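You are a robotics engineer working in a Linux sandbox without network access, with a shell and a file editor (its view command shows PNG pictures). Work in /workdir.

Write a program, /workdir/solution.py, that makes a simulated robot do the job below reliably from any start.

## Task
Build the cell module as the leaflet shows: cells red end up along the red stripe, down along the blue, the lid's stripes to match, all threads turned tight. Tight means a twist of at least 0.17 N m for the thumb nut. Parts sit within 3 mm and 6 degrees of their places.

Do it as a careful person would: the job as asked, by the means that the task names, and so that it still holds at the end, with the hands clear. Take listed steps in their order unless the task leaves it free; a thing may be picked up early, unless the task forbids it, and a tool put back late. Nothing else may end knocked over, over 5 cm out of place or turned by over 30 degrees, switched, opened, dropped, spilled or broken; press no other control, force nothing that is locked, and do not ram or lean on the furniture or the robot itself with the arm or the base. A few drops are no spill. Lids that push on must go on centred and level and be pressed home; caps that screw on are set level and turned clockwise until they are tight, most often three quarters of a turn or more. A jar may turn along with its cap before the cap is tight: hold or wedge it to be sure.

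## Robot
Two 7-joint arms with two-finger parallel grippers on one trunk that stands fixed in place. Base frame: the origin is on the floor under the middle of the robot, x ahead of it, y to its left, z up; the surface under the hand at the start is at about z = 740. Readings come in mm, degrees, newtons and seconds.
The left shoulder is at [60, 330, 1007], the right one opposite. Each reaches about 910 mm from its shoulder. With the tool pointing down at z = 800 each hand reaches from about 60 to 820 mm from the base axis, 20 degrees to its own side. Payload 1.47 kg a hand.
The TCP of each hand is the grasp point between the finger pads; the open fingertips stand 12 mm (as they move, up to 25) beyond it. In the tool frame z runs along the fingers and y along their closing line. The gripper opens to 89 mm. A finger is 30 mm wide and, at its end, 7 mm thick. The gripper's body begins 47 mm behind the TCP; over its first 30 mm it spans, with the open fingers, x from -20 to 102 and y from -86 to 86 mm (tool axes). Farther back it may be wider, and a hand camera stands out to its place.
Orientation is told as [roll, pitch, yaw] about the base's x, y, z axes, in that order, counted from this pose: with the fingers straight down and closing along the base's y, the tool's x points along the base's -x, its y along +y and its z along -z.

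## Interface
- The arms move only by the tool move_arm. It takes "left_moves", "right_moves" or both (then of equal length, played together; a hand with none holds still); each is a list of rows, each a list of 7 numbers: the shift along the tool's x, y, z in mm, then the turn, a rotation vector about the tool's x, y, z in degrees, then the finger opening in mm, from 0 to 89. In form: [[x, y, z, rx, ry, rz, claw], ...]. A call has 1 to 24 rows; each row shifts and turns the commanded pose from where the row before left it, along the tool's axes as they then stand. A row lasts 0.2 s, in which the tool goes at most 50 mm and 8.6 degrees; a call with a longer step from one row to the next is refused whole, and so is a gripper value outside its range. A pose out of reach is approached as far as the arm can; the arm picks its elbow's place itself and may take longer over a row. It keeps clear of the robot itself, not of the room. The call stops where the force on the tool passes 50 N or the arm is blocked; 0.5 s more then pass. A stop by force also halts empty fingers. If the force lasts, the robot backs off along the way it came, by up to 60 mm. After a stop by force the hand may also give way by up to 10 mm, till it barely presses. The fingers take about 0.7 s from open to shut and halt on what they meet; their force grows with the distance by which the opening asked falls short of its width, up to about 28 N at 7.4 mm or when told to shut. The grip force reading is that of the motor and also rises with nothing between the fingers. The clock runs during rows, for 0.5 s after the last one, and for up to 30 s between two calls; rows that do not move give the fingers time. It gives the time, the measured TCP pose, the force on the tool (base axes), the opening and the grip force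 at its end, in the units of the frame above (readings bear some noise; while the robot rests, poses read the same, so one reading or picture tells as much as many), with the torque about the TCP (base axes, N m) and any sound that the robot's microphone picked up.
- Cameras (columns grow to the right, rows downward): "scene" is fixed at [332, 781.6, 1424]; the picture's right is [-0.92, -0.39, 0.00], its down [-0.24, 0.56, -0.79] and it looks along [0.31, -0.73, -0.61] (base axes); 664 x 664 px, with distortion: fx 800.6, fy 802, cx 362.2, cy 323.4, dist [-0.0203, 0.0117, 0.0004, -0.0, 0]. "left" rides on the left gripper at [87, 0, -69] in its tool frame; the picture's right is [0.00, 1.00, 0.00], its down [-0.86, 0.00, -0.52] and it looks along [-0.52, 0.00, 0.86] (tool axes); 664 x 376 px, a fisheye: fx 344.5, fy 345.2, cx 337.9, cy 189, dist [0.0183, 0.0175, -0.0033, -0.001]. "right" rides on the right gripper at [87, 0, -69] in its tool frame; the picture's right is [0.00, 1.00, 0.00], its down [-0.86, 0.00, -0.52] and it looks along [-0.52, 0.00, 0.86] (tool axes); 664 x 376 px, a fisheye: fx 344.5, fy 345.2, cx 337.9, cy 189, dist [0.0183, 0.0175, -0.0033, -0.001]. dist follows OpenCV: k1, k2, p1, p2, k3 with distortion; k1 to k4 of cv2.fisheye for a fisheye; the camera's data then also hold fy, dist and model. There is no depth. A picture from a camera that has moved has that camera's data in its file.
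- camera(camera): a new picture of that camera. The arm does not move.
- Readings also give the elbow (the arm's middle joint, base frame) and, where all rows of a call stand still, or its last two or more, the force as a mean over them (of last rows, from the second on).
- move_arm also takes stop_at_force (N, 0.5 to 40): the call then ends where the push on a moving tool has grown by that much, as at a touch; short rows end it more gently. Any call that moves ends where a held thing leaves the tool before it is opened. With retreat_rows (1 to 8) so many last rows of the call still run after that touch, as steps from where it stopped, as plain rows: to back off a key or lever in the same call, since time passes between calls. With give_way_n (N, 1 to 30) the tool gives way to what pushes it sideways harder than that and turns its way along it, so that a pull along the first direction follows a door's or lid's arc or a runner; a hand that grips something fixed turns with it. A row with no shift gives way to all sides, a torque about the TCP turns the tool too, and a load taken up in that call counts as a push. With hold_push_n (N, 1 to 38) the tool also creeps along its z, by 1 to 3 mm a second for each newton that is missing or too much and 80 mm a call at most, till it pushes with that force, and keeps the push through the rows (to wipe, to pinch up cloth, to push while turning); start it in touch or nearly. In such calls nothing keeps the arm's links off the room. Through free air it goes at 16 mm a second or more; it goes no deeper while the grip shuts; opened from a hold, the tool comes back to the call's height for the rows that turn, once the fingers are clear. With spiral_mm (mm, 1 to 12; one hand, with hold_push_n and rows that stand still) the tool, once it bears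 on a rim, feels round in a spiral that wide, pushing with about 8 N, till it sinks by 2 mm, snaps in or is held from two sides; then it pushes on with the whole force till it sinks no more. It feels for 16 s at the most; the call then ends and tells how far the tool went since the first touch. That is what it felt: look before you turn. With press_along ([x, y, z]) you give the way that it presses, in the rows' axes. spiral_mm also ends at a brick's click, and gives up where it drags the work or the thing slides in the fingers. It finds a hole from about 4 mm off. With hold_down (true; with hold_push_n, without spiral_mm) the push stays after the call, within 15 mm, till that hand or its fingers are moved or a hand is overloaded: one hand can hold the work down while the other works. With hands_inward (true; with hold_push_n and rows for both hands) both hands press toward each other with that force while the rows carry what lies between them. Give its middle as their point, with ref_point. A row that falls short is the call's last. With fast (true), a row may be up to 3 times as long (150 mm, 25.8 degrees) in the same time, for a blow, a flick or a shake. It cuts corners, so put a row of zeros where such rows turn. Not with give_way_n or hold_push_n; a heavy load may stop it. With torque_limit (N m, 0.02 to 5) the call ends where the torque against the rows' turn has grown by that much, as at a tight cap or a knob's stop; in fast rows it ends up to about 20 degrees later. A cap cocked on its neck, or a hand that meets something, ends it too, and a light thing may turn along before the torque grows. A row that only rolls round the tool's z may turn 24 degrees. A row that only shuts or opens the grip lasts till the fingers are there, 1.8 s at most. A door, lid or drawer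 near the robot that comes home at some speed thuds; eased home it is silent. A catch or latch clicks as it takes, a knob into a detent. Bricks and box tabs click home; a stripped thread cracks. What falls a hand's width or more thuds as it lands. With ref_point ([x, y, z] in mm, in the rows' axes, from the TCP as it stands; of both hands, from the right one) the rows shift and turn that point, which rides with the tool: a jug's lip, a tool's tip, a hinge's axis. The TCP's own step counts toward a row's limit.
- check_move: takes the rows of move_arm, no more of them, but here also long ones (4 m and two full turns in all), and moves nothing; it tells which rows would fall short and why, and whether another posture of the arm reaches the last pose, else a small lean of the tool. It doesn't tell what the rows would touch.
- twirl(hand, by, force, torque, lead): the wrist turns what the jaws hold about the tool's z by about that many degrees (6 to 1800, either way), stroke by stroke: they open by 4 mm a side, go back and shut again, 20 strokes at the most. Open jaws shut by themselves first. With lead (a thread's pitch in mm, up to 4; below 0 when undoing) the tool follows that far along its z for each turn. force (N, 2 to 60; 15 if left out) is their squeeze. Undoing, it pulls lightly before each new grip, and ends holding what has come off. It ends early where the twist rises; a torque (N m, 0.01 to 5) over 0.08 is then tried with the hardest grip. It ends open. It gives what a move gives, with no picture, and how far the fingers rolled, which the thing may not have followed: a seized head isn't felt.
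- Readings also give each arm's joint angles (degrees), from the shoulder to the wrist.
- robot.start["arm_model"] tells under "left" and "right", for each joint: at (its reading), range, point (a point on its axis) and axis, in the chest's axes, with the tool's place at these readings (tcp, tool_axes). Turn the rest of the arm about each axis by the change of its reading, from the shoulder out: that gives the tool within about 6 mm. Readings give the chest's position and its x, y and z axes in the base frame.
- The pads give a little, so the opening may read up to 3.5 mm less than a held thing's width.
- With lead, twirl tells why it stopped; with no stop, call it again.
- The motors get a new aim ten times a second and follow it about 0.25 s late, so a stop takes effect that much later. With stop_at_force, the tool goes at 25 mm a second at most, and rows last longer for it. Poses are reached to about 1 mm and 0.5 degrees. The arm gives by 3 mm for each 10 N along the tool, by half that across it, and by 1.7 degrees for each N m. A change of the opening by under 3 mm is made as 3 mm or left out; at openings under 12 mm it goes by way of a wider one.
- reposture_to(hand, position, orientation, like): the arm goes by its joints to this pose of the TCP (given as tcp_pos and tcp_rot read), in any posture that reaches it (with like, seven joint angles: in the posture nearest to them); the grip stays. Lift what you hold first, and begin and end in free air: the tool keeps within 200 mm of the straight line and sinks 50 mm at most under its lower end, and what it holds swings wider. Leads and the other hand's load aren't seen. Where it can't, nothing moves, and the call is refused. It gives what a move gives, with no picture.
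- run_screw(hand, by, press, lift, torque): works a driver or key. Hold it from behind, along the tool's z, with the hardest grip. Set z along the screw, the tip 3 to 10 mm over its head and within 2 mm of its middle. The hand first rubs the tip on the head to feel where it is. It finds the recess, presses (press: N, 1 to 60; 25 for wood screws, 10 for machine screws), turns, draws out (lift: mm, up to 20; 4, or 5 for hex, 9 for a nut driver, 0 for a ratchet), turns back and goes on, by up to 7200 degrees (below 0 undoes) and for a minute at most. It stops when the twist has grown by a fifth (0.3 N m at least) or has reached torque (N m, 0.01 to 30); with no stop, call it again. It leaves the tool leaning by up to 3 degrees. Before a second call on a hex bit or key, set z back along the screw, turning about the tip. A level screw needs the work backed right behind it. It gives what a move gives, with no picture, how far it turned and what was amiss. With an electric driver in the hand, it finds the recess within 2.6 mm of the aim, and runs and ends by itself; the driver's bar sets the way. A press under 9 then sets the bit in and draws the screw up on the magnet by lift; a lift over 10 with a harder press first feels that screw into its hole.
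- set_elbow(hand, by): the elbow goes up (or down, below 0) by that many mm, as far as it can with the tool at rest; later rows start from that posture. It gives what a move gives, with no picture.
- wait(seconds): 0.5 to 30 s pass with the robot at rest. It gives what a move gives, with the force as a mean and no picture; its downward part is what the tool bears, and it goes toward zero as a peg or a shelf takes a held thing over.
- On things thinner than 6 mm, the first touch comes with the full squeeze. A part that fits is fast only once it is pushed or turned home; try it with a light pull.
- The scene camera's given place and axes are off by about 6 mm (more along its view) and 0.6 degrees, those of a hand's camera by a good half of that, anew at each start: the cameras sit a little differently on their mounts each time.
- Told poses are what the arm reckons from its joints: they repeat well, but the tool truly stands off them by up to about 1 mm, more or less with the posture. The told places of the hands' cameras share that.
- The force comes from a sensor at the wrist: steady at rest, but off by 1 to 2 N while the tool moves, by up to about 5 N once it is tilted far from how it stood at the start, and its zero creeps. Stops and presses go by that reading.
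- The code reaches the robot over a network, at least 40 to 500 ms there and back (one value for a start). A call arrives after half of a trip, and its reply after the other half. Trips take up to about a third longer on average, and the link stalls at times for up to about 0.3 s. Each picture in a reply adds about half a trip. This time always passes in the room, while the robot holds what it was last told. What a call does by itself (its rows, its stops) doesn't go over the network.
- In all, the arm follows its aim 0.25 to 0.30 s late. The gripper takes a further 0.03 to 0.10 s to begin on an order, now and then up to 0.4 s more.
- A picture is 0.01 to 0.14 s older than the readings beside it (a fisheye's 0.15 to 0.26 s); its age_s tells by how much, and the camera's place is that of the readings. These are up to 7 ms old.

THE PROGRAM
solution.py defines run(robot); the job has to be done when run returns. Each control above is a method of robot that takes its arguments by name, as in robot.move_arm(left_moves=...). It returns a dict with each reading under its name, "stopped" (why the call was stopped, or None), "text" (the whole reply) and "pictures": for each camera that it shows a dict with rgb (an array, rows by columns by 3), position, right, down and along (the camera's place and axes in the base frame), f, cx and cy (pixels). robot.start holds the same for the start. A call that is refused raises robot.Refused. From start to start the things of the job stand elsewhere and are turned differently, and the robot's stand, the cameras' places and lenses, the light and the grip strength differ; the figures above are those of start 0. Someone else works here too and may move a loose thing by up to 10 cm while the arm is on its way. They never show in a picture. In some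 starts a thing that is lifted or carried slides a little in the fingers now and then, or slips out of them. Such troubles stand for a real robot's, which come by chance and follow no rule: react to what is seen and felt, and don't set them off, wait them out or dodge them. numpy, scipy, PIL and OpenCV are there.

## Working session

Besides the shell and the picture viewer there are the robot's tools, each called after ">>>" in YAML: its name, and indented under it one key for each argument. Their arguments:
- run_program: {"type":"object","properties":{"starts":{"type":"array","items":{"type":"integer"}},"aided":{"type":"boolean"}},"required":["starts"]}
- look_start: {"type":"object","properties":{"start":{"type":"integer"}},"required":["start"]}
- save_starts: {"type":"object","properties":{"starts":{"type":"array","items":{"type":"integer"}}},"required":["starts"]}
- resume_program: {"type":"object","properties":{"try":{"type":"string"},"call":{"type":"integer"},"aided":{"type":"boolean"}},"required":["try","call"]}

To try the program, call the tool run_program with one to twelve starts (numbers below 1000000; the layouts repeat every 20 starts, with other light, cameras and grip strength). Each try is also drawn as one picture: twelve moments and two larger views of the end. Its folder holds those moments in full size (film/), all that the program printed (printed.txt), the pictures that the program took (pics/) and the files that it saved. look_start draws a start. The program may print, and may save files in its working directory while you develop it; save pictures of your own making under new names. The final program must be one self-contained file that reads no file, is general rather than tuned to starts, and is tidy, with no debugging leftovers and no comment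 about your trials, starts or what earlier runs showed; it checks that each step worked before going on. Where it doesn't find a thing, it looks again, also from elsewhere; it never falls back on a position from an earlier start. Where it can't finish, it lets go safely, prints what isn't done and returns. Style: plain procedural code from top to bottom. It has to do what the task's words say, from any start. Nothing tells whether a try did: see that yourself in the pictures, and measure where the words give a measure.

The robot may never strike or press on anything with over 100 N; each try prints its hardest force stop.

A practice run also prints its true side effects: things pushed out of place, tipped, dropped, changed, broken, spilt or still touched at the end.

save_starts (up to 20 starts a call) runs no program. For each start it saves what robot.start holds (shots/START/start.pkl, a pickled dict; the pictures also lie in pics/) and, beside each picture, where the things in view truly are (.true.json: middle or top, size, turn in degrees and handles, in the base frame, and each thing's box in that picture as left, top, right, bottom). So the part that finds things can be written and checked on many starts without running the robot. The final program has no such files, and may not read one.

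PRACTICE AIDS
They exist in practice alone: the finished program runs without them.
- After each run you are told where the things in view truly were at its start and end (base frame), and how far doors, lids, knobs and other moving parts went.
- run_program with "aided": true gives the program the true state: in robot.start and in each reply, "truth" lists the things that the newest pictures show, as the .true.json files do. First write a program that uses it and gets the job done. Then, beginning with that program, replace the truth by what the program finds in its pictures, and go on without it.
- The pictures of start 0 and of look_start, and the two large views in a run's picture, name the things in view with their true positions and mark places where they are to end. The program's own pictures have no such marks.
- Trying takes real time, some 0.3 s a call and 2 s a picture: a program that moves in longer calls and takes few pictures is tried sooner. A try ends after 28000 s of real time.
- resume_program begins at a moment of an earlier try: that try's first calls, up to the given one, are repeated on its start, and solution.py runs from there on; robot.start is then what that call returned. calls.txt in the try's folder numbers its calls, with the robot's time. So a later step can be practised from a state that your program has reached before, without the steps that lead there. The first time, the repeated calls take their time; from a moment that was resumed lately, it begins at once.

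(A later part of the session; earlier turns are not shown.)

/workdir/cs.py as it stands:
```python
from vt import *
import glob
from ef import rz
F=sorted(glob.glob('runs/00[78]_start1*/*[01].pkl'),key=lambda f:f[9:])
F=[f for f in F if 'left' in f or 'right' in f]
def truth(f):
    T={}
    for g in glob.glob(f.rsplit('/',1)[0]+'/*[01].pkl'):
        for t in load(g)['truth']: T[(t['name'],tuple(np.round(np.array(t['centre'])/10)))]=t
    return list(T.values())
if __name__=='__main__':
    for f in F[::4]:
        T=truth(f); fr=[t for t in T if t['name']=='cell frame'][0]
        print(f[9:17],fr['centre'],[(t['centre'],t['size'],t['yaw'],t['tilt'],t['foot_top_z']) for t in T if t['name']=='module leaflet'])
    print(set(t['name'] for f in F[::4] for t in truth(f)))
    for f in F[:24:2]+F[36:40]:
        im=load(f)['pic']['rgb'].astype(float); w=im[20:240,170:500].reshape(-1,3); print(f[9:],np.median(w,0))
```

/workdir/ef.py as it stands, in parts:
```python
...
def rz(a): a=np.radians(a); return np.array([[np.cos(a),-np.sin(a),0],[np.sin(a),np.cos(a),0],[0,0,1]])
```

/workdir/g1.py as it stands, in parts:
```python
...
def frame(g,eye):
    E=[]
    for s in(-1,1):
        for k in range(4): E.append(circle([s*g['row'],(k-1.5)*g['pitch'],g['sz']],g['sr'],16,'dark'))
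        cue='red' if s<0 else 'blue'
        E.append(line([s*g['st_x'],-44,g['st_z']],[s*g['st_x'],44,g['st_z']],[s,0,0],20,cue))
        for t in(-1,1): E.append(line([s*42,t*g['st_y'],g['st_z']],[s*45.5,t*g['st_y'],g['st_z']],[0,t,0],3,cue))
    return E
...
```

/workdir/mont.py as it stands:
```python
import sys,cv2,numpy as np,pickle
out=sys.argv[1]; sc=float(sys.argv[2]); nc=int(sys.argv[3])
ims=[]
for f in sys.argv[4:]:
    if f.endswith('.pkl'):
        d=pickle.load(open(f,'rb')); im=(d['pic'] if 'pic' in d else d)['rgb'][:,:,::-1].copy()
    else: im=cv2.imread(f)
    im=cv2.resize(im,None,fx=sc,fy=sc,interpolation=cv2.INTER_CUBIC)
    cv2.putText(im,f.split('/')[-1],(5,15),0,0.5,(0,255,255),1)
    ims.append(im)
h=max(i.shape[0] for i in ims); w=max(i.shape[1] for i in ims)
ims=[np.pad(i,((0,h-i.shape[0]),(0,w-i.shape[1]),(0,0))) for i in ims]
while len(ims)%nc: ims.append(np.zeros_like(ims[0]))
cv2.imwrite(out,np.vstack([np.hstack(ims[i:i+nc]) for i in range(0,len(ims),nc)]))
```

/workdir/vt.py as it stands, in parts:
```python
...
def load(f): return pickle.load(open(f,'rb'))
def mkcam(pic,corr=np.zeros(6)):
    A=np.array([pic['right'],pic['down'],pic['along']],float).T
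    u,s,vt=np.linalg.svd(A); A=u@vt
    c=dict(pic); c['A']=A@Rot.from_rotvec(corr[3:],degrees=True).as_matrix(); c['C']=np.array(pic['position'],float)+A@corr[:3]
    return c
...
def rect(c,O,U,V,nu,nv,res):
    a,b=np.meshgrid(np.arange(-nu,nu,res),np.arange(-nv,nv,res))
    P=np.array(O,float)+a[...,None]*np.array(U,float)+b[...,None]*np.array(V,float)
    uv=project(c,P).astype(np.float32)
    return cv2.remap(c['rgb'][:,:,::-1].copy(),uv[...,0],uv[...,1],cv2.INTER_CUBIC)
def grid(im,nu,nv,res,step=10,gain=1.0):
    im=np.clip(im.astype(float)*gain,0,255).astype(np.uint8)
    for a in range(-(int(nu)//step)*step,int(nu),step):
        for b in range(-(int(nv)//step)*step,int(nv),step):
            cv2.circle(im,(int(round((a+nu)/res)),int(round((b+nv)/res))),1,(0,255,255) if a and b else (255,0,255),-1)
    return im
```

View /workdir/v/cs.png

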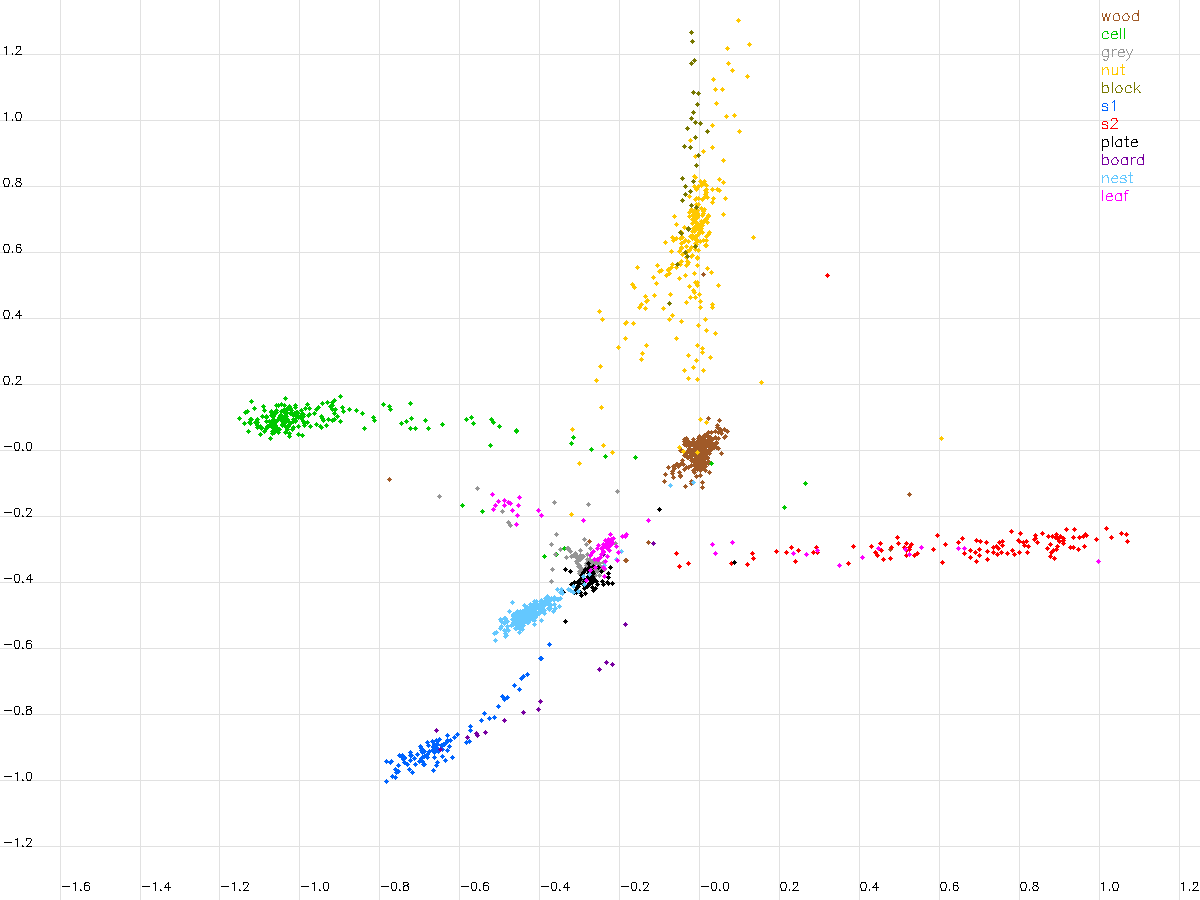

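```bash
cd /workdir && sed -n 1,45p g3.py; echo ------; sed -n 1,30p g4.py; ls runs/003_start3 runs/005_start3 runs/006_start3 | tr '\n' ' '; python3 mont.py v/sv.png 1 2 runs/003_start3/fr00.pkl runs/005_start3/b3.pkl runs/005_start3/c3.pkl runs/006_start3/d3.pkl
```

```text
from g1 import *
np.set_printoptions(suppress=True,linewidth=200)
g=dict(G0,na=59.9,nb=94,nz=3,row=27,pitch=23,sr=9.85,sz=20.1,st_x=46,st_y=46,st_z=8.5)
E0=nest(g)+frame(g,None)
for h in('left','right'):
    DD=[d for d in D if d['hand']==h]
    def model(x):
        E=place(E0,rz(x[9]),x[6:9]); out=[]
        for i,d in enumerate(DD):
            c=mkcam(d['pic'],x[:6]); c['ch']=d.setdefault('ch',{})
            if len(x)>10: c['C']=c['C']+x[10+3*i:13+3*i]
            out.append((c,E))
        return out
    x0=np.array([0]*6+[550,30,740,0.]); 
    x,M,sd=fit(model,x0,[14,8,4,3,2],np.array([5,5,5,1,1,1,10,10,10,3]),verbose=False)
    print(h,x.round(2))
    x,M,sd=fit(model,np.r_[x,np.zeros(3*len(DD))],[3,2],np.array([5,5,5,1,1,1,10,10,10,3]+[.3]*3*len(DD)))
    print(h,x[:10].round(2)); print(x[10:].reshape(-1,3).round(2))
cams,gg=load('cams3.pkl')
O=np.array([gg['fx'],gg['fy'],0]); R=rz(gg['fyaw'])
ims=[]
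for z in (770,773,776):
    row=[]
    for i in (5,6,15,16,2):
      for s in(-1,1):
        row.append(grid(rect(cams[i],O+R@[0,40*s,z],R[:,0],R[:,1],10,12,1/14),10,12,1/14,step=2,gain=2.5))
    ims.append(np.hstack(row[:6]))
cv2.imwrite('v/a.png',np.vstack(ims))
row=[]
for i in (0,1,3,8,10,11,13,18):
    for s in (-1,1):
        row.append(grid(rect(cams[i],O+R@[0,62*s,822],R[:,1],[0,0,-1],10,22,1/10),10,22,1/10,step=2,gain=1.5))
cv2.imwrite('v/b.png',np.vstack([np.hstack(row[:8]),np.hstack(row[8:])]))
------
from ef import *
np.set_printoptions(suppress=True,linewidth=200)
HR=np.array([3.05,1.14,1.8,-.01,-.32,-.11]); HL=np.array([-3.3,4.2,2.85,-.08,.15,.3])
D=[load(f'runs/006_start3/{n}.pkl') for n in('d0','d1')]
G0=dict(x=608,y=-154,yaw=-2,z=738.5,t=4,si=20,so=35,sl=46,kx=8,ky=16,kz=23,hr=4,hy=61)
def lid(g):
    E=[]
    for s in(-1,1):
        cue='red' if s<0 else 'blue'
        E.append(line([s*42,-68,g['t']],[s*42,68,g['t']],[s,0,0],20,'cool'))
        if s<0: E.append(line([-38,s*72,g['t']],[38,s*72,g['t']],[0,s,0],14,'cool'))
        else: E.append(line([-38,s*72,0],[38,s*72,0],[0,s,0],14,'cool'))
        E.append(line([s*g['so'],-44,g['t']],[s*g['so'],44,g['t']],[s,0,0],16,cue))
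        E.append(line([s*g['si'],-44,g['t']],[s*g['si'],44,g['t']],[-s,0,0],16,cue))
        for t in(-1,1): E.append(line([s*23,t*g['sl'],g['t']],[s*33,t*g['sl'],g['t']],[0,t,0],5,cue))
        E.append(line([s*g['kx'],-13,g['kz']],[s*g['kx'],13,g['kz']],[s,0,0],8,'yellow'))
    E.append(line([-6,-g['ky'],g['kz']],[6,-g['ky'],g['kz']],[0,-1,0],5,'yellow'))
    E.append(line([-6,g['ky'],g['t']],[6,g['ky'],g['t']],[0,1,0],5,'yellow'))
    return E
def model(x):
    g=dict(zip(G0,x)); E=place(lid(g),rz(g['yaw']),[g['x'],g['y'],g['z']])
    return [(mkcam(d['pic'],HR),E) for d in D]
x,M,sd=fit(model,np.array(list(G0.values()),float),[10,6,4,2,2],np.ones(len(G0))*5)
print(dict(zip(G0,x.round(2).tolist())))
c=model(x)[1][0]
a=grid(rect(c,[x[0],x[1],x[3]+x[4]],rz(x[2])[:,1],rz(x[2])[:,0],80,50,1/6),80,50,1/6,gain=1.5)
ims=[a]
cams,gg=load('cams3.pkl')
for i in (15,18):
    ims.append(grid(rect(cams[i],[383,-31,766],rz(-94)[:,0],[0,0,-1],80,30,1/6),80,30,1/6,step=5,gain=1.5))
runs/003_start3: calls.txt film film.png fl00.pkl fl01.pkl fl02.pkl fl03.pkl fl04.pkl fl05.pkl fl06.pkl fl07.pkl fl08.pkl fl09.pkl fr00.pkl fr01.pkl fr02.pkl fr03.pkl fr04.pkl fr05.pkl fr06.pkl fr07.pkl fr08.pkl fr09.pkl fr10.pkl fr11.pkl fr12.pkl g0.pkl g1.pkl g2.pkl g3.pkl gs0.pkl gs1.pkl gs2.pkl gs3.pkl pics printed.txt solution.py w00.pkl w10.pkl w18.pkl w24.pkl w30.pkl w50.pkl w70.pkl w89.pkl  runs/005_start3: b0.pkl b1.pkl b2.pkl b3.pkl b4.pkl b5.pkl b6.pkl b7.pkl b8.pkl c0.pkl c1.pkl c2.pkl c3.pkl c4.pkl c5_-0.7_0.0.pkl c5_-1.2_0.0.pkl c5_-1.8_0.0.pkl c5_0.0_-0.7.pkl c5_0.0_-1.2.pkl c5_0.0_-1.8.pkl c5_0.0_0.0.pkl c5_0.0_0.7.pkl c5_0.0_1.2.pkl c5_0.0_1.8.pkl c5_0.7_0.0.pkl c5_1.2_0.0.pkl c5_1.8_0.0.pkl c7.pkl c8.pkl calls.txt film film.png pics printed.txt solution.py  runs/006_start3: calls.txt d0.pkl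 d1.pkl d2.pkl d3.pkl d4.pkl d5_-1.0_0.0.pkl d5_-2.0_0.0.pkl d5_0.0_-1.0.pkl d5_0.0_-2.0.pkl d5_0.0_0.0.pkl d5_0.0_1.0.pkl d5_0.0_2.0.pkl d5_1.0_0.0.pkl d5_2.0_0.0.pkl d7.pkl d8.pkl film film.png n00.pkl n01.pkl n02.pkl n03.pkl n04.pkl n05.pkl n06.pkl n07_0.pkl n07_1.pkl n07_2.pkl n08.pkl n10.pkl n11.pkl n12.pkl n13.pkl n14.pkl n15.pkl n16.pkl n17_0.pkl n17_1.pkl n17_2.pkl n18.pkl pics printed.txt solution.py 
```

View /workdir/v/sv.png

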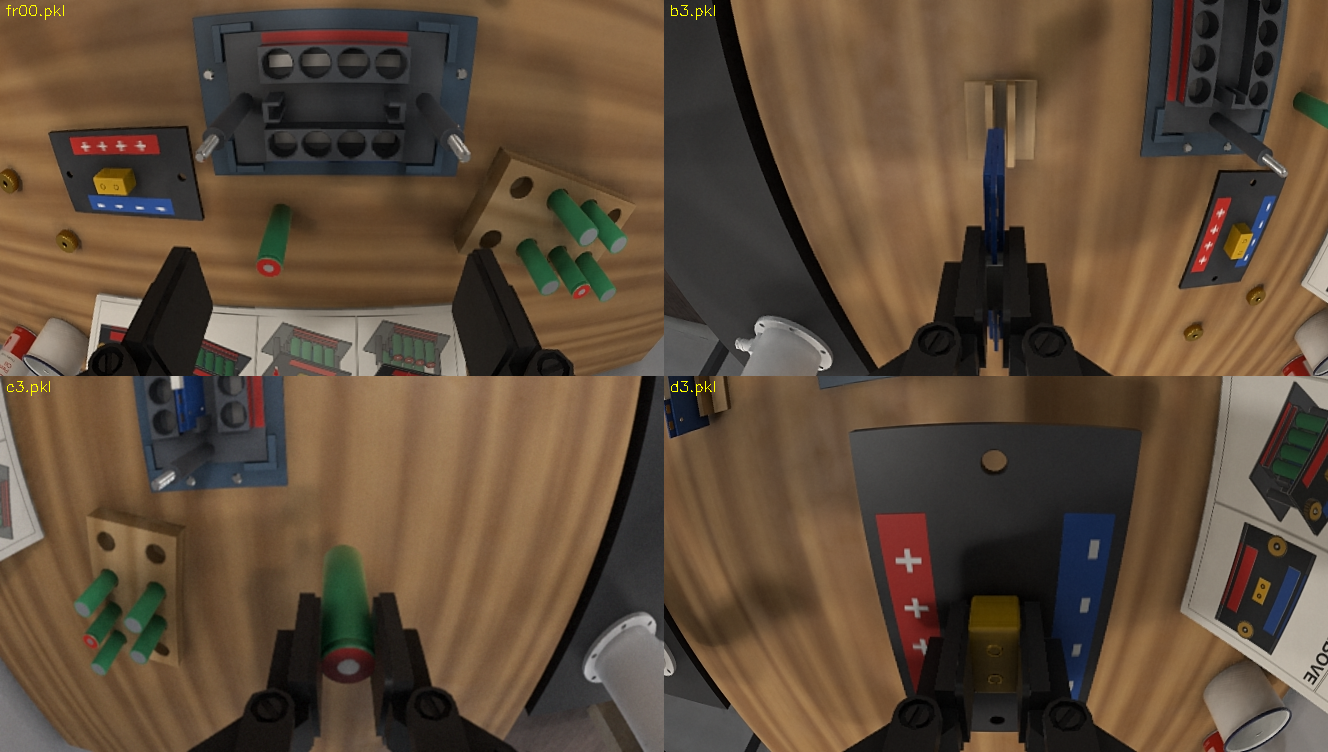

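```bash
cd /workdir && sed -n 1,40p g1.py; python3 - <<'E'
from cs import *
d=load('runs/007_start104/left1.pkl'); c=mkcam(d['pic'])
print(d['pic'].keys())
ims=[]
for f in ('runs/007_start104/left0.pkl','runs/007_start104/right1.pkl'):
    c=mkcam(load(f)['pic']); R=rz(-92); O=np.array([815,117,740])+R@[0,-96.5,0]
    a=np.radians(30); V=R@[0,np.sin(a),np.cos(a)]
    ims.append(grid(rect(c,O+V*130,R[:,0],-V,240,180,.8),240,180,.8,step=30,gain=1.3))
cv2.imwrite('v/a.png',np.hstack(ims))
E
```

```text
from ef import *
import glob
D=[load(f) for f in sorted(glob.glob('runs/003_start3/f[rl]*.pkl'))]
G0=dict(nx=550,ny=30,nyaw=0,fx=550,fy=30,fyaw=0,na=60,nb=94,nz=743,row=27,pitch=23.5,sr=10.3,sz=760,st_x=46.5,st_y=46.5,st_z=747,post=62,pr=6,gx=4,gy=40,gz=772,gxo=7,gyo=43,bw=12,bl=47)
names=list(G0)
def frame(g,eye):
    E=[]
    for s in(-1,1):
        for k in range(4): E.append(circle([s*g['row'],(k-1.5)*g['pitch'],g['sz']],g['sr'],16,'dark'))
        cue='red' if s<0 else 'blue'
        E.append(line([s*g['st_x'],-44,g['st_z']],[s*g['st_x'],44,g['st_z']],[s,0,0],20,cue))
        for t in(-1,1): E.append(line([s*42,t*g['st_y'],g['st_z']],[s*45.5,t*g['st_y'],g['st_z']],[0,t,0],3,cue))
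    return E
def nest(g):
    E=[]
    for s in(-1,1):
        E.append(line([s*g['na'],-90,g['nz']],[s*g['na'],90,g['nz']],[s,0,0],30,'cool'))
        E.append(line([-56,s*g['nb'],g['nz']],[56,s*g['nb'],g['nz']],[0,s,0],20,'cool'))
    return E
stage=0
def model(x):
    g=dict(zip(names,x[12:])); out=[]
    En=place(nest(g),rz(g['nyaw']),[g['nx'],g['ny'],0]); Ef=place(frame(g,None),rz(g['fyaw']),[g['fx'],g['fy'],0])
    for d in D:
        c=mkcam(d['pic'],x[:6] if d['hand']=='right' else x[6:12]); c['ch']=d.setdefault('ch',{})
        out.append((c,En+(Ef if stage else [])))
    return out
if __name__=='__main__':
    x0=np.array([0]*12+list(G0.values()),float); prior=np.array([5,5,5,1,1,1]*2+[10]*len(names),float)
    x,M,sd=fit(model,x0,[14,8,4,3],prior)
    stage=1
    x,M,sd=fit(model,x,[6,4,3,2,2],prior)
    print(x[:12].round(2),sd[:12].round(2)); print({n:(round(v,2),round(s,2)) for n,v,s in zip(names,x[12:].tolist(),sd[12:].tolist())})
    pickle.dump(x,open('x3.pkl','wb'))
    mm=model(x)
    for i,((c,E),m) in enumerate(zip(mm,M)):
        r=np.sum((project(c,np.concatenate([e['P'] for e in E]))-m[0])*m[1],1)[m[2]]; print(i,np.median(abs(r)).round(2),end='; ')
    cv2.imwrite('v/a.png',draw(*mm[3+13],M[3+13],sc=2.4));
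dict_keys(['position', 'right', 'down', 'along', 'f', 'cx', 'cy', 'fy', 'dist', 'model', 'age_s', 'rgb'])
```

View /workdir/v/a.png

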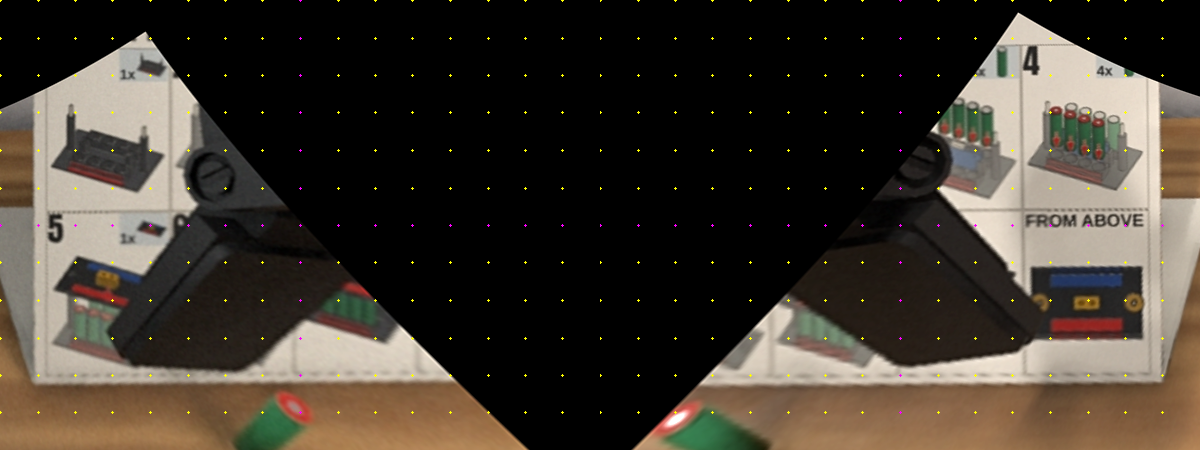

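```bash
mkdir -p /workdir/src && cd /workdir/src && cat > p1.py <<'E'
"""Builds the cell module: protection board, eight cells, lid, two thumb nuts.

Lengths are in mm and angles in degrees. A pose is a 4 x 4 matrix. Each part's own frame has
its origin in the middle of its underside and z up as it is built in; in the frames of the
module and of its lid the rows run along y and the red stripe lies at -x.
"""
import cv2
import numpy as np
from scipy.ndimage import map_coordinates
from scipy.spatial.transform import Rotation

TABLE = 740.0
HANDS = ("left", "right")
SIDE = {"left": 1.0, "right": -1.0}
DOWN = np.diag([-1.0, 1.0, -1.0])
CELLS = ("grey cell", "red cell")  # named by the end that is up
PARTS = ("board", "grey cell", "red cell", "lid", "nut")

job = {}


# ---------------------------------------------------------------- geometry

def pose(at=(0, 0, 0), axes=np.eye(3)):
    T = np.eye(4)
    T[:3, :3], T[:3, 3] = axes, at
    return T


def turn(x=0.0, y=0.0, z=0.0):
    return Rotation.from_rotvec([x, y, z], degrees=True).as_matrix()


def nudge(x):
    return pose(x[:3], turn(*x[3:6]))


def inverse(T):
    return np.linalg.inv(T)


def carry(T, points):
    """Points of the frame T (or of each in a stack of frames) in the outer frame."""
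    return np.asarray(points, float) @ T[..., :3, :3].swapaxes(-1, -2) + T[..., None, :3, 3]


def unit(v):
    return v / (np.linalg.norm(v, axis=-1, keepdims=True) + 1e-9)


def heading(v):
    return np.degrees(np.arctan2(v[..., 1], v[..., 0]))


def angle(a, b):
    return np.degrees(np.arccos(np.clip(np.sum(unit(a) * unit(b), -1), -1, 1)))


def apart(A, B):
    return np.linalg.norm(A[:2, 3] - B[:2, 3])


def grid(*ranges):
    return np.stack(np.meshgrid(*ranges, indexing="ij"), -1).reshape(-1, len(ranges)).astype(float)


def ring(radius, heights, n=8):
    a, z = grid(np.arange(n) * 2 * np.pi / n, np.atleast_1d(heights)).T
    return np.stack([radius * np.cos(a), radius * np.sin(a), z], 1)


def fingertip(opening):
    """How far the fingertips stand beyond the TCP."""
    return np.interp(opening, [24, 30, 50, 70, 89], [24.7, 24.5, 22.4, 18.5, 12.0])


E
cat > p2.py <<'E'
# ---------------------------------------------------------------- pictures

WOOD, GREEN, RED, BLUE, YELLOW, SLATE, WHITE, DARK = (1 << i for i in range(8))
ANY = 255
CUES = {"green": (-0.86, 1.36, -0.5), "red": (0.86, -1.36, 0.5), "blue": (-1, 0, 1),
        "yellow": (0, 1, -1), "light": (0.5, 0, 0.5), "dark": (-0.5, -0.5, -0.5)}


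def project(view, points):
    q = (points - view["eye"][:3, 3]) @ view["eye"][:3, :3]
    r = np.hypot(q[..., 0], q[..., 1]) + 1e-9
    t = np.minimum(np.arctan2(r, q[..., 2]), 1.5)
    scale = t * np.polyval(view["lens"], t * t) / r
    return q[..., :2] * scale[..., None] * view["focal"] + view["centre"]


def cast(view, pixels, z):
    """Where the rays through these pixels meet the level z."""
    q = (pixels - view["centre"]) / view["focal"]
    t = r = np.linalg.norm(q, axis=1) + 1e-9
    for _ in range(6):
        t = r / np.polyval(view["lens"], t * t)
    rays = np.c_[q * (np.sin(t) / r)[:, None], np.cos(t)] @ view["eye"][:3, :3].T
    rays = rays[rays[:, 2] < -0.3]
    return view["eye"][:3, 3] + rays * ((z - view["eye"][2, 3]) / rays[:, 2:])


def colours_at(view, pixels):
    """Colour classes at these pixels; 0 outside the picture and on the fingers."""
    rows, columns = view["classes"].shape
    u, v = np.moveaxis(np.rint(pixels).astype(int), -1, 0)
    return view["classes"][np.clip(v, 0, rows - 1), np.clip(u, 0, columns - 1)]


def make_view(hand, picture, tool, opening):
    """Sorts a picture's pixels into colour classes, with the table's wood as the reference."""
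    u, _, vt = np.linalg.svd(np.array([picture[k] for k in ("right", "down", "along")], float).T)
    told = pose(picture["position"], u @ vt)
    view = {"hand": hand, "tool": tool, "told": told, "eye": told @ job["mount"][hand],
            "lens": np.r_[picture["dist"][3::-1], 1.0],
            "focal": np.array([picture["f"], picture["fy"]]),
            "centre": np.array([picture["cx"], picture["cy"]])}
    rgb = cv2.GaussianBlur(picture["rgb"].astype(np.float32), (0, 0), 0.7) + 2
    some = rgb[::4, ::4].reshape(-1, 3)
    tint = -np.diff(np.log(some))
    usual, scatter = job["wood"].get(hand, (0.35, 0.25))
    wood = np.median(some[(abs(tint - usual).max(1) < scatter) & (some[:, 1] > 45)], 0)
    job["wood"].setdefault(hand, (-np.diff(np.log(wood)), 0.12))
    view["rgb"] = rgb = rgb / wood
    rg, gb = np.moveaxis(-np.diff(np.log(rgb)), -1, 0)
    light = rgb[..., 1]
    classes = np.select(
        [light < 0.22, (rg < -0.5) & (gb - rg > 0.4), (gb > 0.16) & (gb - 1.5 * rg > 0.27),
         (rg - gb > 0.45) & (rg > 0.1), (gb < -0.6) & (gb - rg < -0.1), rg + gb > -0.3,
         light > 0.95, rg + gb < -0.78],
        [DARK, GREEN, YELLOW, RED, BLUE, WOOD, WHITE, SLATE], DARK).astype(np.uint8)
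    tip, gap = fingertip(opening), opening / 2 - 0.3
    for box in (grid([-16, 16], [gap, gap + 8], [tip + 1, tip - 40]),
                grid([-16, 16], [gap + 2, gap + 14], [tip - 9, tip - 40]),
                grid([-9, 15], [gap + 3, gap + 26], [tip - 34, tip - 55])):
        for side in (-1, 1):
            corners = project(view, carry(tool, box * [1, side, 1]))
            cv2.fillConvexPoly(classes, cv2.convexHull(np.rint(corners).astype(np.int32)), 0)
    classes[[0, -1]] = classes[:, [0, -1]] = 0
    view["classes"] = classes
    return view


# ---------------------------------------------------------------- finding things by their colours

def mark(points, colours, normals=None):
    return points, colours, normals


def cell_marks(top):
    colour = RED if top == "red" else WHITE
    return [mark(ring(6.6 if top == "red" else 5.5, 65), colour),
            mark(ring(13, 65, 12), ANY - colour),
            mark(ring(9.2, [35, 47, 58], 12), GREEN, ring(1, [0, 0, 0], 12))]


def sheet(across, up):
    x, s = grid(across, up).T
    return np.stack([s / 2, x, s * np.sqrt(0.75)], 1)


MARKS = {
    "frame": [mark(grid([-43], [0, -40, -20, 20, 40], [8]), RED),
              mark(np.r_[grid([-56, 56], [-50, -25, 0, 25, 50], [3]),
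                         grid([-50, -35, 35, 50], [-89, 89], [3])], SLATE),
              mark(np.r_[grid([-67, 67], [-80, -40, 0, 40, 80], [0]),
                         grid([-50, -25, 25, 50], [-101, 101], [0])], ANY - SLATE - DARK),
              mark(grid([-20, 20], [-66, -56, 56, 66], [7]), DARK | SLATE)],
    "board": [mark(grid([0], [0, -7, 7, -3.5, 3.5], [41.5]), WHITE),
              mark(grid([0], [-36, -28, -20, 20, 28, 36], [35]), BLUE),
              mark(grid([-3, 3], [-32, -16, 16, 32], [24]), BLUE, grid([-1, 1], [0] * 4, [0])),
              mark(grid([-8, 8], [-34, -20, 20, 34], [42]), ANY - BLUE, grid([1, -1], [0] * 4, [3])),
              mark(grid([0], [-46, 46], [38, 42]), ANY - BLUE)],
    "grey cell": cell_marks("grey"),
    "red cell": cell_marks("red"),
    "lid": [mark(grid([0, -5, 5], [0, -12, 12], [23]), YELLOW),
            mark(grid([-34, -24], [-42, -23, 0, 23, 42], [5]), RED),
            mark(grid([34, 24], [-42, -23, 0, 23, 42], [5]), BLUE),
            mark(grid([-35, -20, 20, 35], [-66, -52, 52, 66], [5]), DARK | SLATE)],
    "nut": [mark(ring(8.5, 13, 12), YELLOW),
            mark(ring(16, 13, 12), ANY - YELLOW, ring(-1, 1.0, 12)),
            mark(ring(18, 0, 12), ANY - YELLOW, ring(1, 1.0, 12))],
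    "leaflet": [mark(sheet([0, -200, -130, -65, 65, 130, 200], [14]), WHITE | DARK),
                mark(grid([-12], np.linspace(-200, 200, 9), [0]), WOOD),
                mark(sheet(np.linspace(-200, 200, 9), [40, 120]), ANY - WOOD),
                mark(grid([0, 15], [-235, 235], [0]), WOOD)],
}


def match(views, marks, poses):
    """For each pose, from 0 to 1: how well the marks fall on the colours that they should have."""
    score = np.ones(len(poses))
    for i, (points, colours, normals) in enumerate(marks):
        alive = np.flatnonzero(score > 0.3)
        world = carry(poses[alive], points)
        seen = hits = 0
        for view in views:
            found = colours_at(view, project(view, world))
            if normals is not None:
                outward = unit(normals) @ poses[alive, :3, :3].swapaxes(1, 2)
                found = found * (np.sum(outward * unit(view["eye"][:3, 3] - world), -1) > 0.3)
            seen, hits = seen + (found > 0).sum(1), hits + (found & colours > 0).sum(1)
        if i == 0:
            score[alive] *= hits / np.maximum(seen, 0.7 * len(points))
        else:
            score[alive] *= (hits + 0.7) / (seen + 1)
    return score


def scan(views, marks, rests, step, allowed, least=0.45, spacing=16):
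    """Poses, best first, in which the marks match; rests are the ways that the thing may lie."""
    anchor, colours = marks[0][0][:1], marks[0][1]
    pixels = [np.argwhere(view["classes"][::2, ::2] & colours)[:, ::-1] * 2.0 for view in views]
    poses, seeds = [], {}
    for rest in rests:
        offset = carry(rest, anchor)[0]
        z = round(offset[2])
        if z not in seeds:
            spots = np.concatenate([cast(view, p, z) for view, p in zip(views, pixels)])[:, :2]
            seeds[z] = np.unique(np.rint(spots[allowed(spots)] / step), axis=0) * step
        poses.append(np.tile(rest, (len(seeds[z]), 1, 1)))
        poses[-1][:, :2, 3] = seeds[z] - offset[:2]
    poses = np.concatenate(poses)
    score = match(views, marks, poses)
    found = []
    while len(score) and score.max() > least:
        best = poses[score.argmax()].copy()
        near = np.linalg.norm(poses[:, :2, 3] - best[:2, 3], axis=1) < spacing
        peak = near & (score > 0.93 * score.max()) & (angle(poses[:, :3, 0], best[:3, 0]) < 20)
        best[:3, 3] = poses[peak, :3, 3].mean(0)
        best[:3, :3] = Rotation.from_matrix(poses[peak, :3, :3]).mean().as_matrix()
        found.append({"pose": best, "score": score.max()})
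        score[near] = 0
    return found


def upright(height, yaws=(0,)):
    return [pose([0, 0, TABLE + height], turn(z=yaw)) for yaw in yaws]


def within(T, spots, x0, x1, half):
    local = (spots - T[:2, 3]) @ T[:2, :2]
    return (local[..., 0] > x0) & (local[..., 0] < x1) & (abs(local[..., 1]) < half)


def on_bench(spots):
    """Which of these x, y lie in the work area and not under or behind the leaflet."""
    good = (spots[..., 0] > 220) & (spots[..., 0] < 1000) & (abs(spots[..., 1]) < 620)
    if job["leaflet"] is not None:
        good &= ~within(job["leaflet"], spots, -3, 600, 225)
    return good


E
cd .. && cat > t1.py <<'E'
import sys,time,glob,pickle
exec(open('src/p1.py').read()+open('src/p2.py').read())
from cs import F,truth,load
np.set_printoptions(suppress=True,linewidth=200,precision=1)
def views_of(dirn):
    job.update(mount={h:np.eye(4) for h in HANDS},wood={},leaflet=None)
    V=[]
    for n in('left0','left1','right0','right1'):
        d=load(f'{dirn}/{n}.pkl'); h=d['hand']; V.append(make_view(h,d['pic'],pose(*d['poses'][h]),89))
    return V
PAL={0:(255,0,255),WOOD:(70,110,150),GREEN:(0,200,0),RED:(0,0,255),BLUE:(255,0,0),YELLOW:(0,255,255),SLATE:(200,160,100),WHITE:(255,255,255),DARK:(40,40,40)}
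def paint(v):
    lut=np.zeros((256,3),np.uint8)
    for k,c in PAL.items(): lut[k]=c
    return lut[v['classes']]
DIRS=sorted(set(f.rsplit('/',1)[0] for f in F),key=lambda f:f[9:])
if __name__=='__main__':
    ims=[]
    for i in (0,6,9,11):
        V=views_of(DIRS[i]); ims.append(np.hstack([paint(V[1]),paint(V[3])]))
    cv2.imwrite('v/a.png',np.vstack(ims))
E
python3 t1.py
```

```text
(no output)
```

View /workdir/v/a.png

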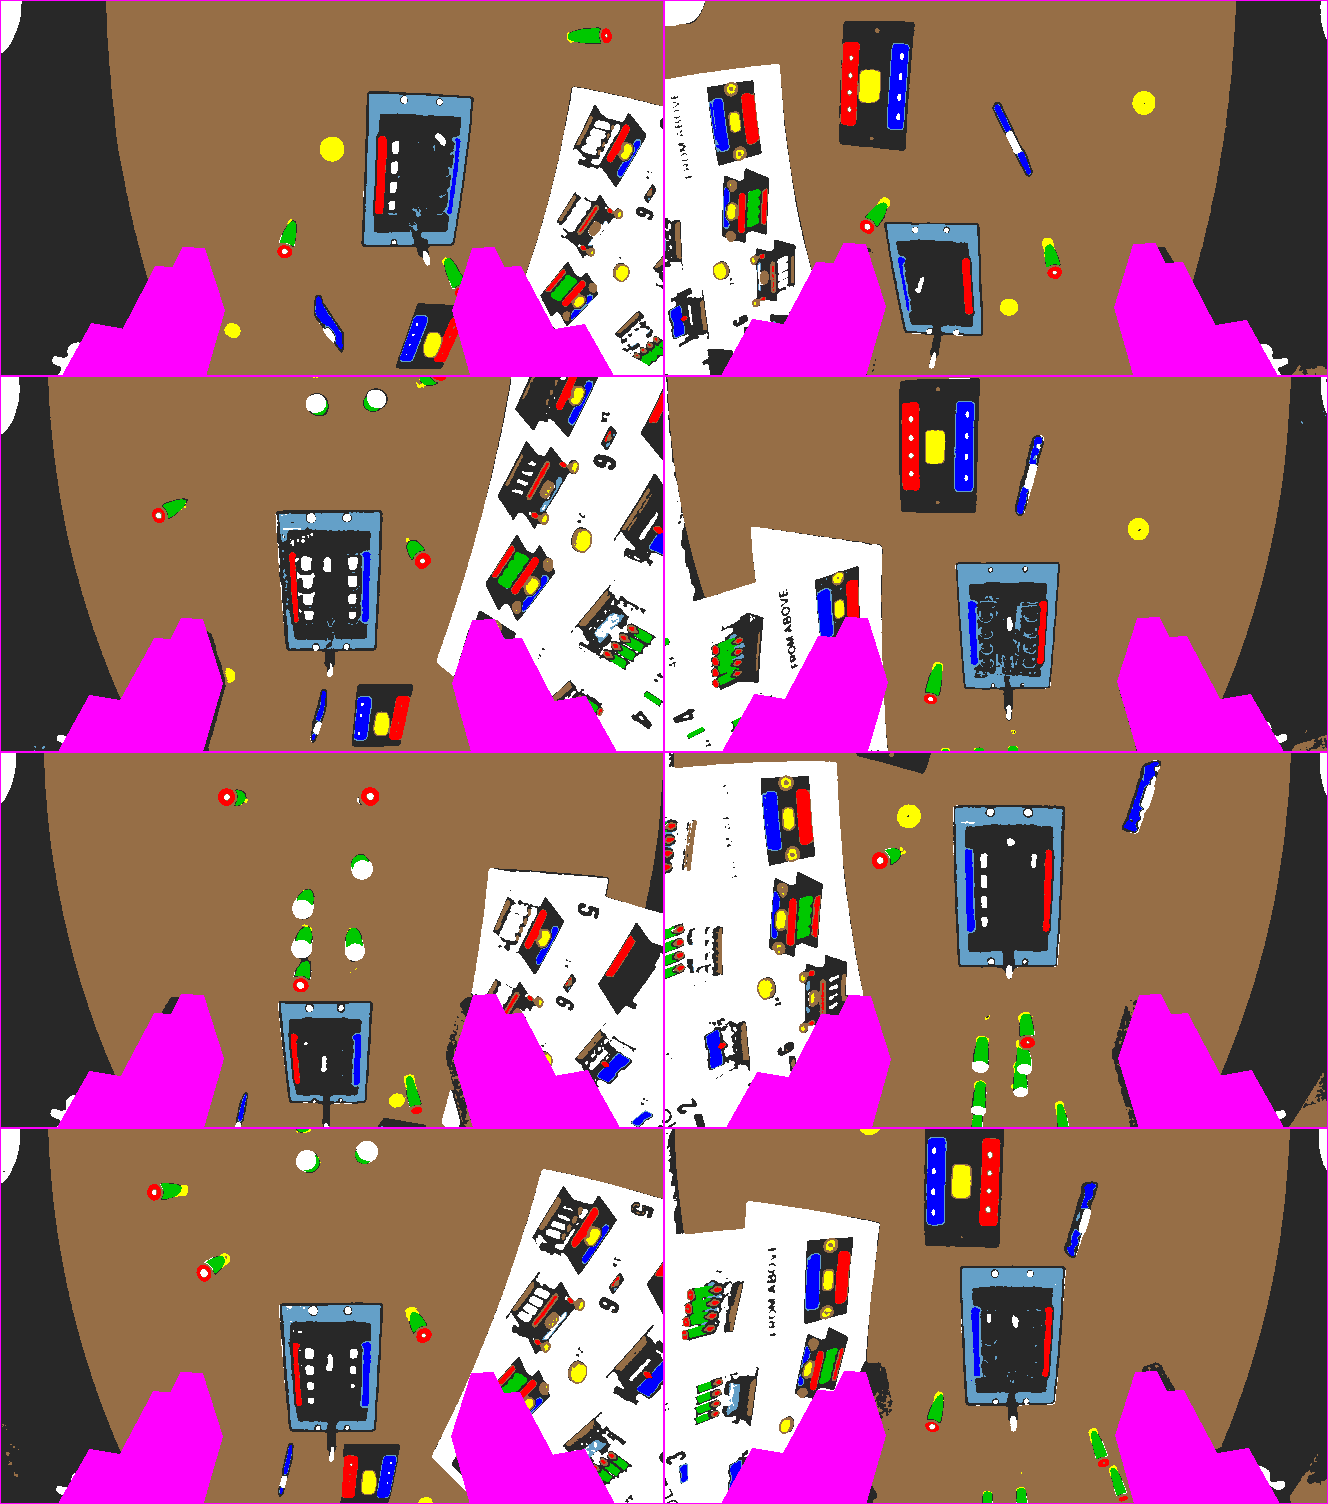

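```bash
cd /workdir && cat > t2.py <<'E'
from t1 import *
RESTS={'board':upright(5,range(0,180,3)),'grey cell':upright(6),'red cell':upright(3),'lid':upright(0,range(0,360,4)),'nut':upright(0)}
STEP={'board':2,'grey cell':2,'red cell':2,'lid':3,'nut':1.5}
NAME={'board':'protection board','lid':'contact lid','nut':'thumb nut'}
for D in DIRS:
    t0=time.time(); V=views_of(D); T=truth(D+'/left0.pkl'); out=D[9:]
    L=scan(V,MARKS['leaflet'],upright(0,range(-45,46,3)),8,on_bench,spacing=2000)
    tl=[t for t in T if t['name']=='module leaflet']
    if L:
        job['leaflet']=L[0]['pose']; out+=' leaf %.2f'%L[0]['score']
        if tl: R=turn(z=tl[0]['yaw']+90); out+=' %s %.0f'%((L[0]['pose'][:3,3]-(tl[0]['centre']+R@[-93.5,0,-133]))[:2],heading(L[0]['pose'][:3,0])-tl[0]['yaw']-90)
    t1=time.time()
    fr=[t for t in T if t['name']=='cell frame'][0]
    out+=' | frame'
    for v in V:
        for f in scan([v],MARKS['frame'],upright(0,range(0,360,4)),4,on_bench,spacing=100): out+=' %.2f%s%.0f'%(f['score'],f['pose'][:2,3]-fr['centre'][:2],heading(f['pose'][:3,0]))
    t2=time.time()
    print(out)
    for k in PARTS:
        tt=[t for t in T if t['name']==NAME.get(k,'battery cell') and (k not in CELLS or (t['tilt']>90)==(k=='grey cell'))]
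        best=[0]*len(tt); err=[0]*len(tt); fp=[]
        for v in V:
            for f in scan([v],MARKS[k],RESTS[k],STEP[k],on_bench,spacing=50 if k in('lid','board') else 16):
                d=[np.hypot(*(f['pose'][:2,3]-t['centre'][:2])) for t in tt]; i=np.argmin(d)
                if d[i]<15:
                    if f['score']>best[i]: best[i]=f['score']; err[i]=d[i]
                else:
                    near=min(T,key=lambda t:np.hypot(*(f['pose'][:2,3]-t['centre'][:2])))
                    fp.append('%.2f@%s%.0f'%(f['score'],near['name'][-5:],np.hypot(*(f['pose'][:2,3]-near['centre'][:2]))))
        if min(best)<.75 or fp or max(err)>8: print('    ',k,np.round(best,2).tolist(),np.round(err).tolist(),fp)
print('%.1f %.1f %.1f'%(t1-t0,t2-t1,time.time()-t2))
E
python3 t2.py
```

```text
start100 leaf 0.93 [-6.5 -1.9] -1 | frame 0.93[-3. -2.]0 0.79[1. 0.]0 0.89[-3. -2.]0
     board [0.61] [3.0] []
     grey cell [0.95, 0.95, 0.68, 0.95] [1.0, 2.0, 1.0, 1.0] []
     nut [0.95, 0.95] [3.0, 1.0] ['0.61@t lid2', '0.57@t lid21', '0.56@t lid15', '0.74@t lid2', '0.57@t lid10', '0.56@t lid5', '0.50@t lid8']
start101 leaf 0.94 | frame 0.79[-1.  0.]0 0.58[-8.1 -4.5]2 0.72[-3. -4.]0
     board [0.57] [5.0] []
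     nut [0.95, 0.87] [6.0, 8.0] ['0.70@t lid1']
start102 leaf 0.91 [-2.8 -2.3] 1 | frame 0.69[-3.  4.]0 0.69[ 1. -4.]0 0.94[ 1. -4.]0
     board [0.61] [1.0] ['0.55@frame59']
     grey cell [0.95, 0.8, 0.95, 0.73] [4.0, 3.0, 5.0, 6.0] []
     red cell [0.68, 0.95, 0.88, 0.87] [5.0, 8.0, 5.0, 6.0] ['0.52@t lid61', '0.47@t lid51']
     nut [0.94, 0.86] [4.0, 4.0] ['0.67@t lid9', '0.57@t lid9', '0.51@t lid25', '0.70@t lid2', '0.49@t lid13', '0.50@t lid6', '0.50@t lid13']
start103 leaf 0.94 [-1.1 -1.2] 1 | frame 0.89[1. 2.]0 0.94[1. 2.]0 0.59[-3. -6.]0
     board [0.53] [6.0] []
     grey cell [0.95, 0.95, 0.95, 0.95] [3.0, 2.0, 2.0, 1.0] ['0.47@ cell7']
     red cell [0.0, 0.94, 0.94, 0.95] [0.0, 3.0, 3.0, 2.0] ['0.52@t lid53', '0.50@t lid40', '0.47@t lid35']
     nut [0.81, 0.95] [4.0, 1.0] ['0.69@t lid18', '0.66@t lid8', '0.76@t lid5', '0.60@t lid16', '0.61@t lid3', '0.61@t lid8', '0.48@ cell6', '0.47@ cell14']
start104 leaf 0.94 [ 1.4 -2.1] 0 | frame 0.61[4.3 6.3]-1 0.74[5. 6.]0 0.94[ 3. -2.]0
     board [0.61] [4.0] []
     red cell [0.92, 0.95, 0.95, 0.92] [3.0, 12.0, 5.0, 2.0] []
     nut [0.95, 0.94] [8.0, 5.0] ['0.81@b nut24', '0.62@b nut19', '0.52@t lid5', '0.67@t lid8']
start105 leaf 0.96 [-5.5 -3.6] 1 | frame 0.94[1. 4.]0 0.84[ 1. -2.]0 0.94[ 1. -2.]0
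     board [0.61] [2.0] []
     nut [0.95, 0.95] [3.0, 1.0] ['0.51@t lid6', '0.50@t lid11']
start106 leaf 0.94 [-1.6 -1.7] 1 | frame 0.61[3. 2.]0 0.49[ 1. -2.]0 0.94[ 1. -2.]0
     board [0.61] [4.0] []
     red cell [0.94, 0.86, 0.77, 0.95] [4.0, 6.0, 4.0, 11.0] ['0.50@t lid35', '0.47@t lid16', '0.46@t lid34', '0.46@t lid17']
     nut [0.95, 0.95] [3.0, 4.0] ['0.72@t lid7', '0.56@t lid16', '0.72@t lid6', '0.60@t lid15', '0.68@t lid6', '0.51@t lid11']
start107 leaf 0.94 [-2.5  0.5] 0 | frame 0.68[1. 0.]0 0.69[1. 4.]0 0.94[-3.  0.]0
     board [0.61] [3.0] []
     grey cell [0.9, 0.94, 0.68, 0.95] [3.0, 0.0, 2.0, 2.0] ['0.50@frame44']
     red cell [0.88, 0.84, 0.8, 0.95] [6.0, 5.0, 3.0, 4.0] ['0.61@t lid35', '0.58@t lid48']
     nut [0.94, 0.95] [1.0, 3.0] ['0.69@b nut19', '0.90@t lid5', '0.77@t lid2', '0.68@t lid3', '0.46@ cell8']
start108 leaf 0.94 [-5.4 -2.9] 1 | frame 0.68[-7.1 -2. ]-0 0.69[-7. -2.]0 0.89[7. 0.]0
     board [0.61] [6.0] []
     grey cell [0.95, 0.88, 0.95, 0.88] [7.0, 7.0, 6.0, 8.0] []
     red cell [0.94, 0.73, 0.84, 0.0] [8.0, 10.0, 7.0, 0.0] ['0.58@t lid54', '0.46@t lid34']
     nut [0.94, 0.88] [8.0, 7.0] ['0.60@t lid5', '0.58@t lid2', '0.52@t lid17', '0.61@t lid2', '0.61@t lid18']
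start109 leaf 0.82 [-7.5  3. ] 0 | frame 0.59[-9.  8.]0 0.49[ 3. -4.]0 0.64[3. 0.]0
     board [0.54] [6.0] []
     grey cell [0.8, 0.94, 0.95, 0.95] [11.0, 8.0, 8.0, 4.0] []
     red cell [0.84, 0.8, 0.84, 0.92] [9.0, 4.0, 10.0, 2.0] ['0.46@ cell18']
     nut [0.95, 0.95] [1.0, 3.0] ['0.68@t lid4', '0.67@t lid10', '0.47@ cell3']
start110 leaf 0.94 [-4.5 -6.8] 3 | frame 0.68[0.9 5. ]4 0.49[-1.7  0.7]0 0.94[ 1. -2.]0
     board [0.59] [4.0] []
     red cell [0.95, 0.83, 0.72, 0.95] [7.0, 5.0, 11.0, 11.0] ['0.52@t lid41', '0.47@t lid21']
     nut [0.95, 0.94] [1.0, 2.0] ['0.77@t lid24', '0.77@t lid6', '0.94@t lid4', '0.45@ cell14']
start111 leaf 0.88 [-4.7  5.6] -0 | frame 0.64[1. 8.]0 0.55[  1.  -12.3]1 0.54[ -3. -12.]0
     board [0.61] [4.0] []
     red cell [0.83, 0.95, 0.95, 0.95] [5.0, 5.0, 8.0, 6.0] ['0.95@ cell16', '0.55@ cell18', '0.50@t lid43', '0.47@t lid44', '0.47@t lid35', '0.46@t lid34']
     lid [0.93] [12.0] []
     nut [0.95, 0.94] [6.0, 13.0] ['0.77@b nut27', '0.69@t lid6', '0.57@t lid17', '0.83@t lid4', '0.64@t lid21', '0.68@t lid4']
start112 leaf 0.92 [0.  1.1] -0 | frame 0.89[-1. -2.]0 0.61[ 1.7 -4.7]0 0.89[ 3. -6.]0
     board [0.61] [7.0] []
     red cell [0.84, 0.95, 0.95, 0.64] [5.0, 1.0, 1.0, 6.0] ['0.50@t lid59', '0.47@t lid43', '0.46@t lid43']
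     nut [0.95, 0.94] [4.0, 8.0] ['0.61@t lid5', '0.61@t lid11']
start113 leaf 0.94 | frame 0.68[-3.  6.]0 0.84[-3.  4.]0 0.84[1. 4.]0
     board [0.61] [5.0] []
     red cell [0.95, 0.95, 0.94, 0.95] [6.0, 3.0, 7.0, 10.0] []
     nut [0.95, 0.93] [6.0, 2.0] ['0.52@t lid8', '0.47@ cell4']
start114 leaf 0.94 [-3.6 -0.9] -0 | frame 0.74[-5.  6.]0 0.85[-5.1 -0.5]2 0.89[-2.3 -3.3]0
     board [0.46] [6.0] []
     nut [0.95, 0.93] [7.0, 6.0] ['0.77@t lid12', '0.65@t lid9', '0.58@t lid11', '0.84@t lid2']
start115 leaf 0.92 [-1.7 -1.1] 0 | frame 0.57[1. 0.]0 0.76[1.  3.7]1 0.94[1. 2.]0
     board [0.61] [2.0] []
     red cell [0.95, 0.95, 0.94, 0.95] [2.0, 1.0, 1.0, 2.0] ['0.58@t lid33', '0.52@t lid46', '0.52@t lid28']
     nut [0.94, 0.95] [2.0, 0.0] ['0.62@t lid9', '0.54@t lid4', '0.50@t lid13', '0.68@t lid1', '0.55@ cell4', '0.51@t lid10']
start116 leaf 0.95 [0.9 1.2] -0 | frame 0.89[1. 4.]0 0.69[4.9 1. ]-4 0.94[1. 0.]0
     board [0.54] [5.0] []
     red cell [0.94, 0.94, 0.68, 0.95] [4.0, 4.0, 2.0, 4.0] ['0.59@t lid43', '0.58@t lid55']
     nut [0.94, 0.8] [4.0, 5.0] ['0.67@t lid1', '0.65@t lid10', '0.54@ cell14', '0.54@ cell14', '0.46@ cell8']
start117 leaf 0.91 | frame 0.90[ 1. -2.]0 0.89[1. 0.]0 0.59[ 0.9 -3. ]4
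     board [0.52] [4.0] []
     grey cell [0.95, 0.0, 0.95, 0.93] [1.0, 0.0, 1.0, 1.0] []
     red cell [0.95, 0.95, 0.95, 0.88] [2.0, 2.0, 4.0, 2.0] ['0.52@t lid52', '0.50@t lid62', '0.47@t lid49']
     nut [0.94, 0.95] [6.0, 4.0] ['0.69@t lid24', '0.63@t lid14', '0.57@t lid5', '0.57@t lid14', '0.53@t lid6', '0.56@t lid4', '0.46@t lid11']
start118 leaf 0.94 [ 3.7 -2.6] -1 | frame 0.74[5. 0.]0 0.92[ 5. -2.]0 0.94[ 5. -2.]0
     board [0.52] [3.0] ['0.55@board37']
     grey cell [0.8, 0.88, 0.81, 0.96] [7.0, 5.0, 5.0, 6.0] ['0.60@b nut15']
     red cell [0.73, 0.83, 0.95, 0.95] [7.0, 7.0, 3.0, 5.0] ['0.58@t lid53']
     nut [0.0, 0.94] [0.0, 9.0] ['0.72@t lid9', '0.62@t lid12']
start119 leaf 0.92 [ 0.5 -0.1] -0 | frame 0.94[1. 4.]0 0.69[ 2.9 -0. ]-0 0.94[ 1. -4.]0
     board [0.51] [2.0] []
     red cell [0.95, 0.95, 0.95, 0.95] [4.0, 4.0, 2.0, 4.0] ['0.58@t lid45', '0.54@t lid36', '0.47@t lid36']
     nut [0.87, 0.93] [4.0, 5.0] ['0.90@t lid3', '0.77@t lid7', '0.60@t lid12', '0.63@t lid5', '0.46@ cell11']
0.5 0.1 0.4
```

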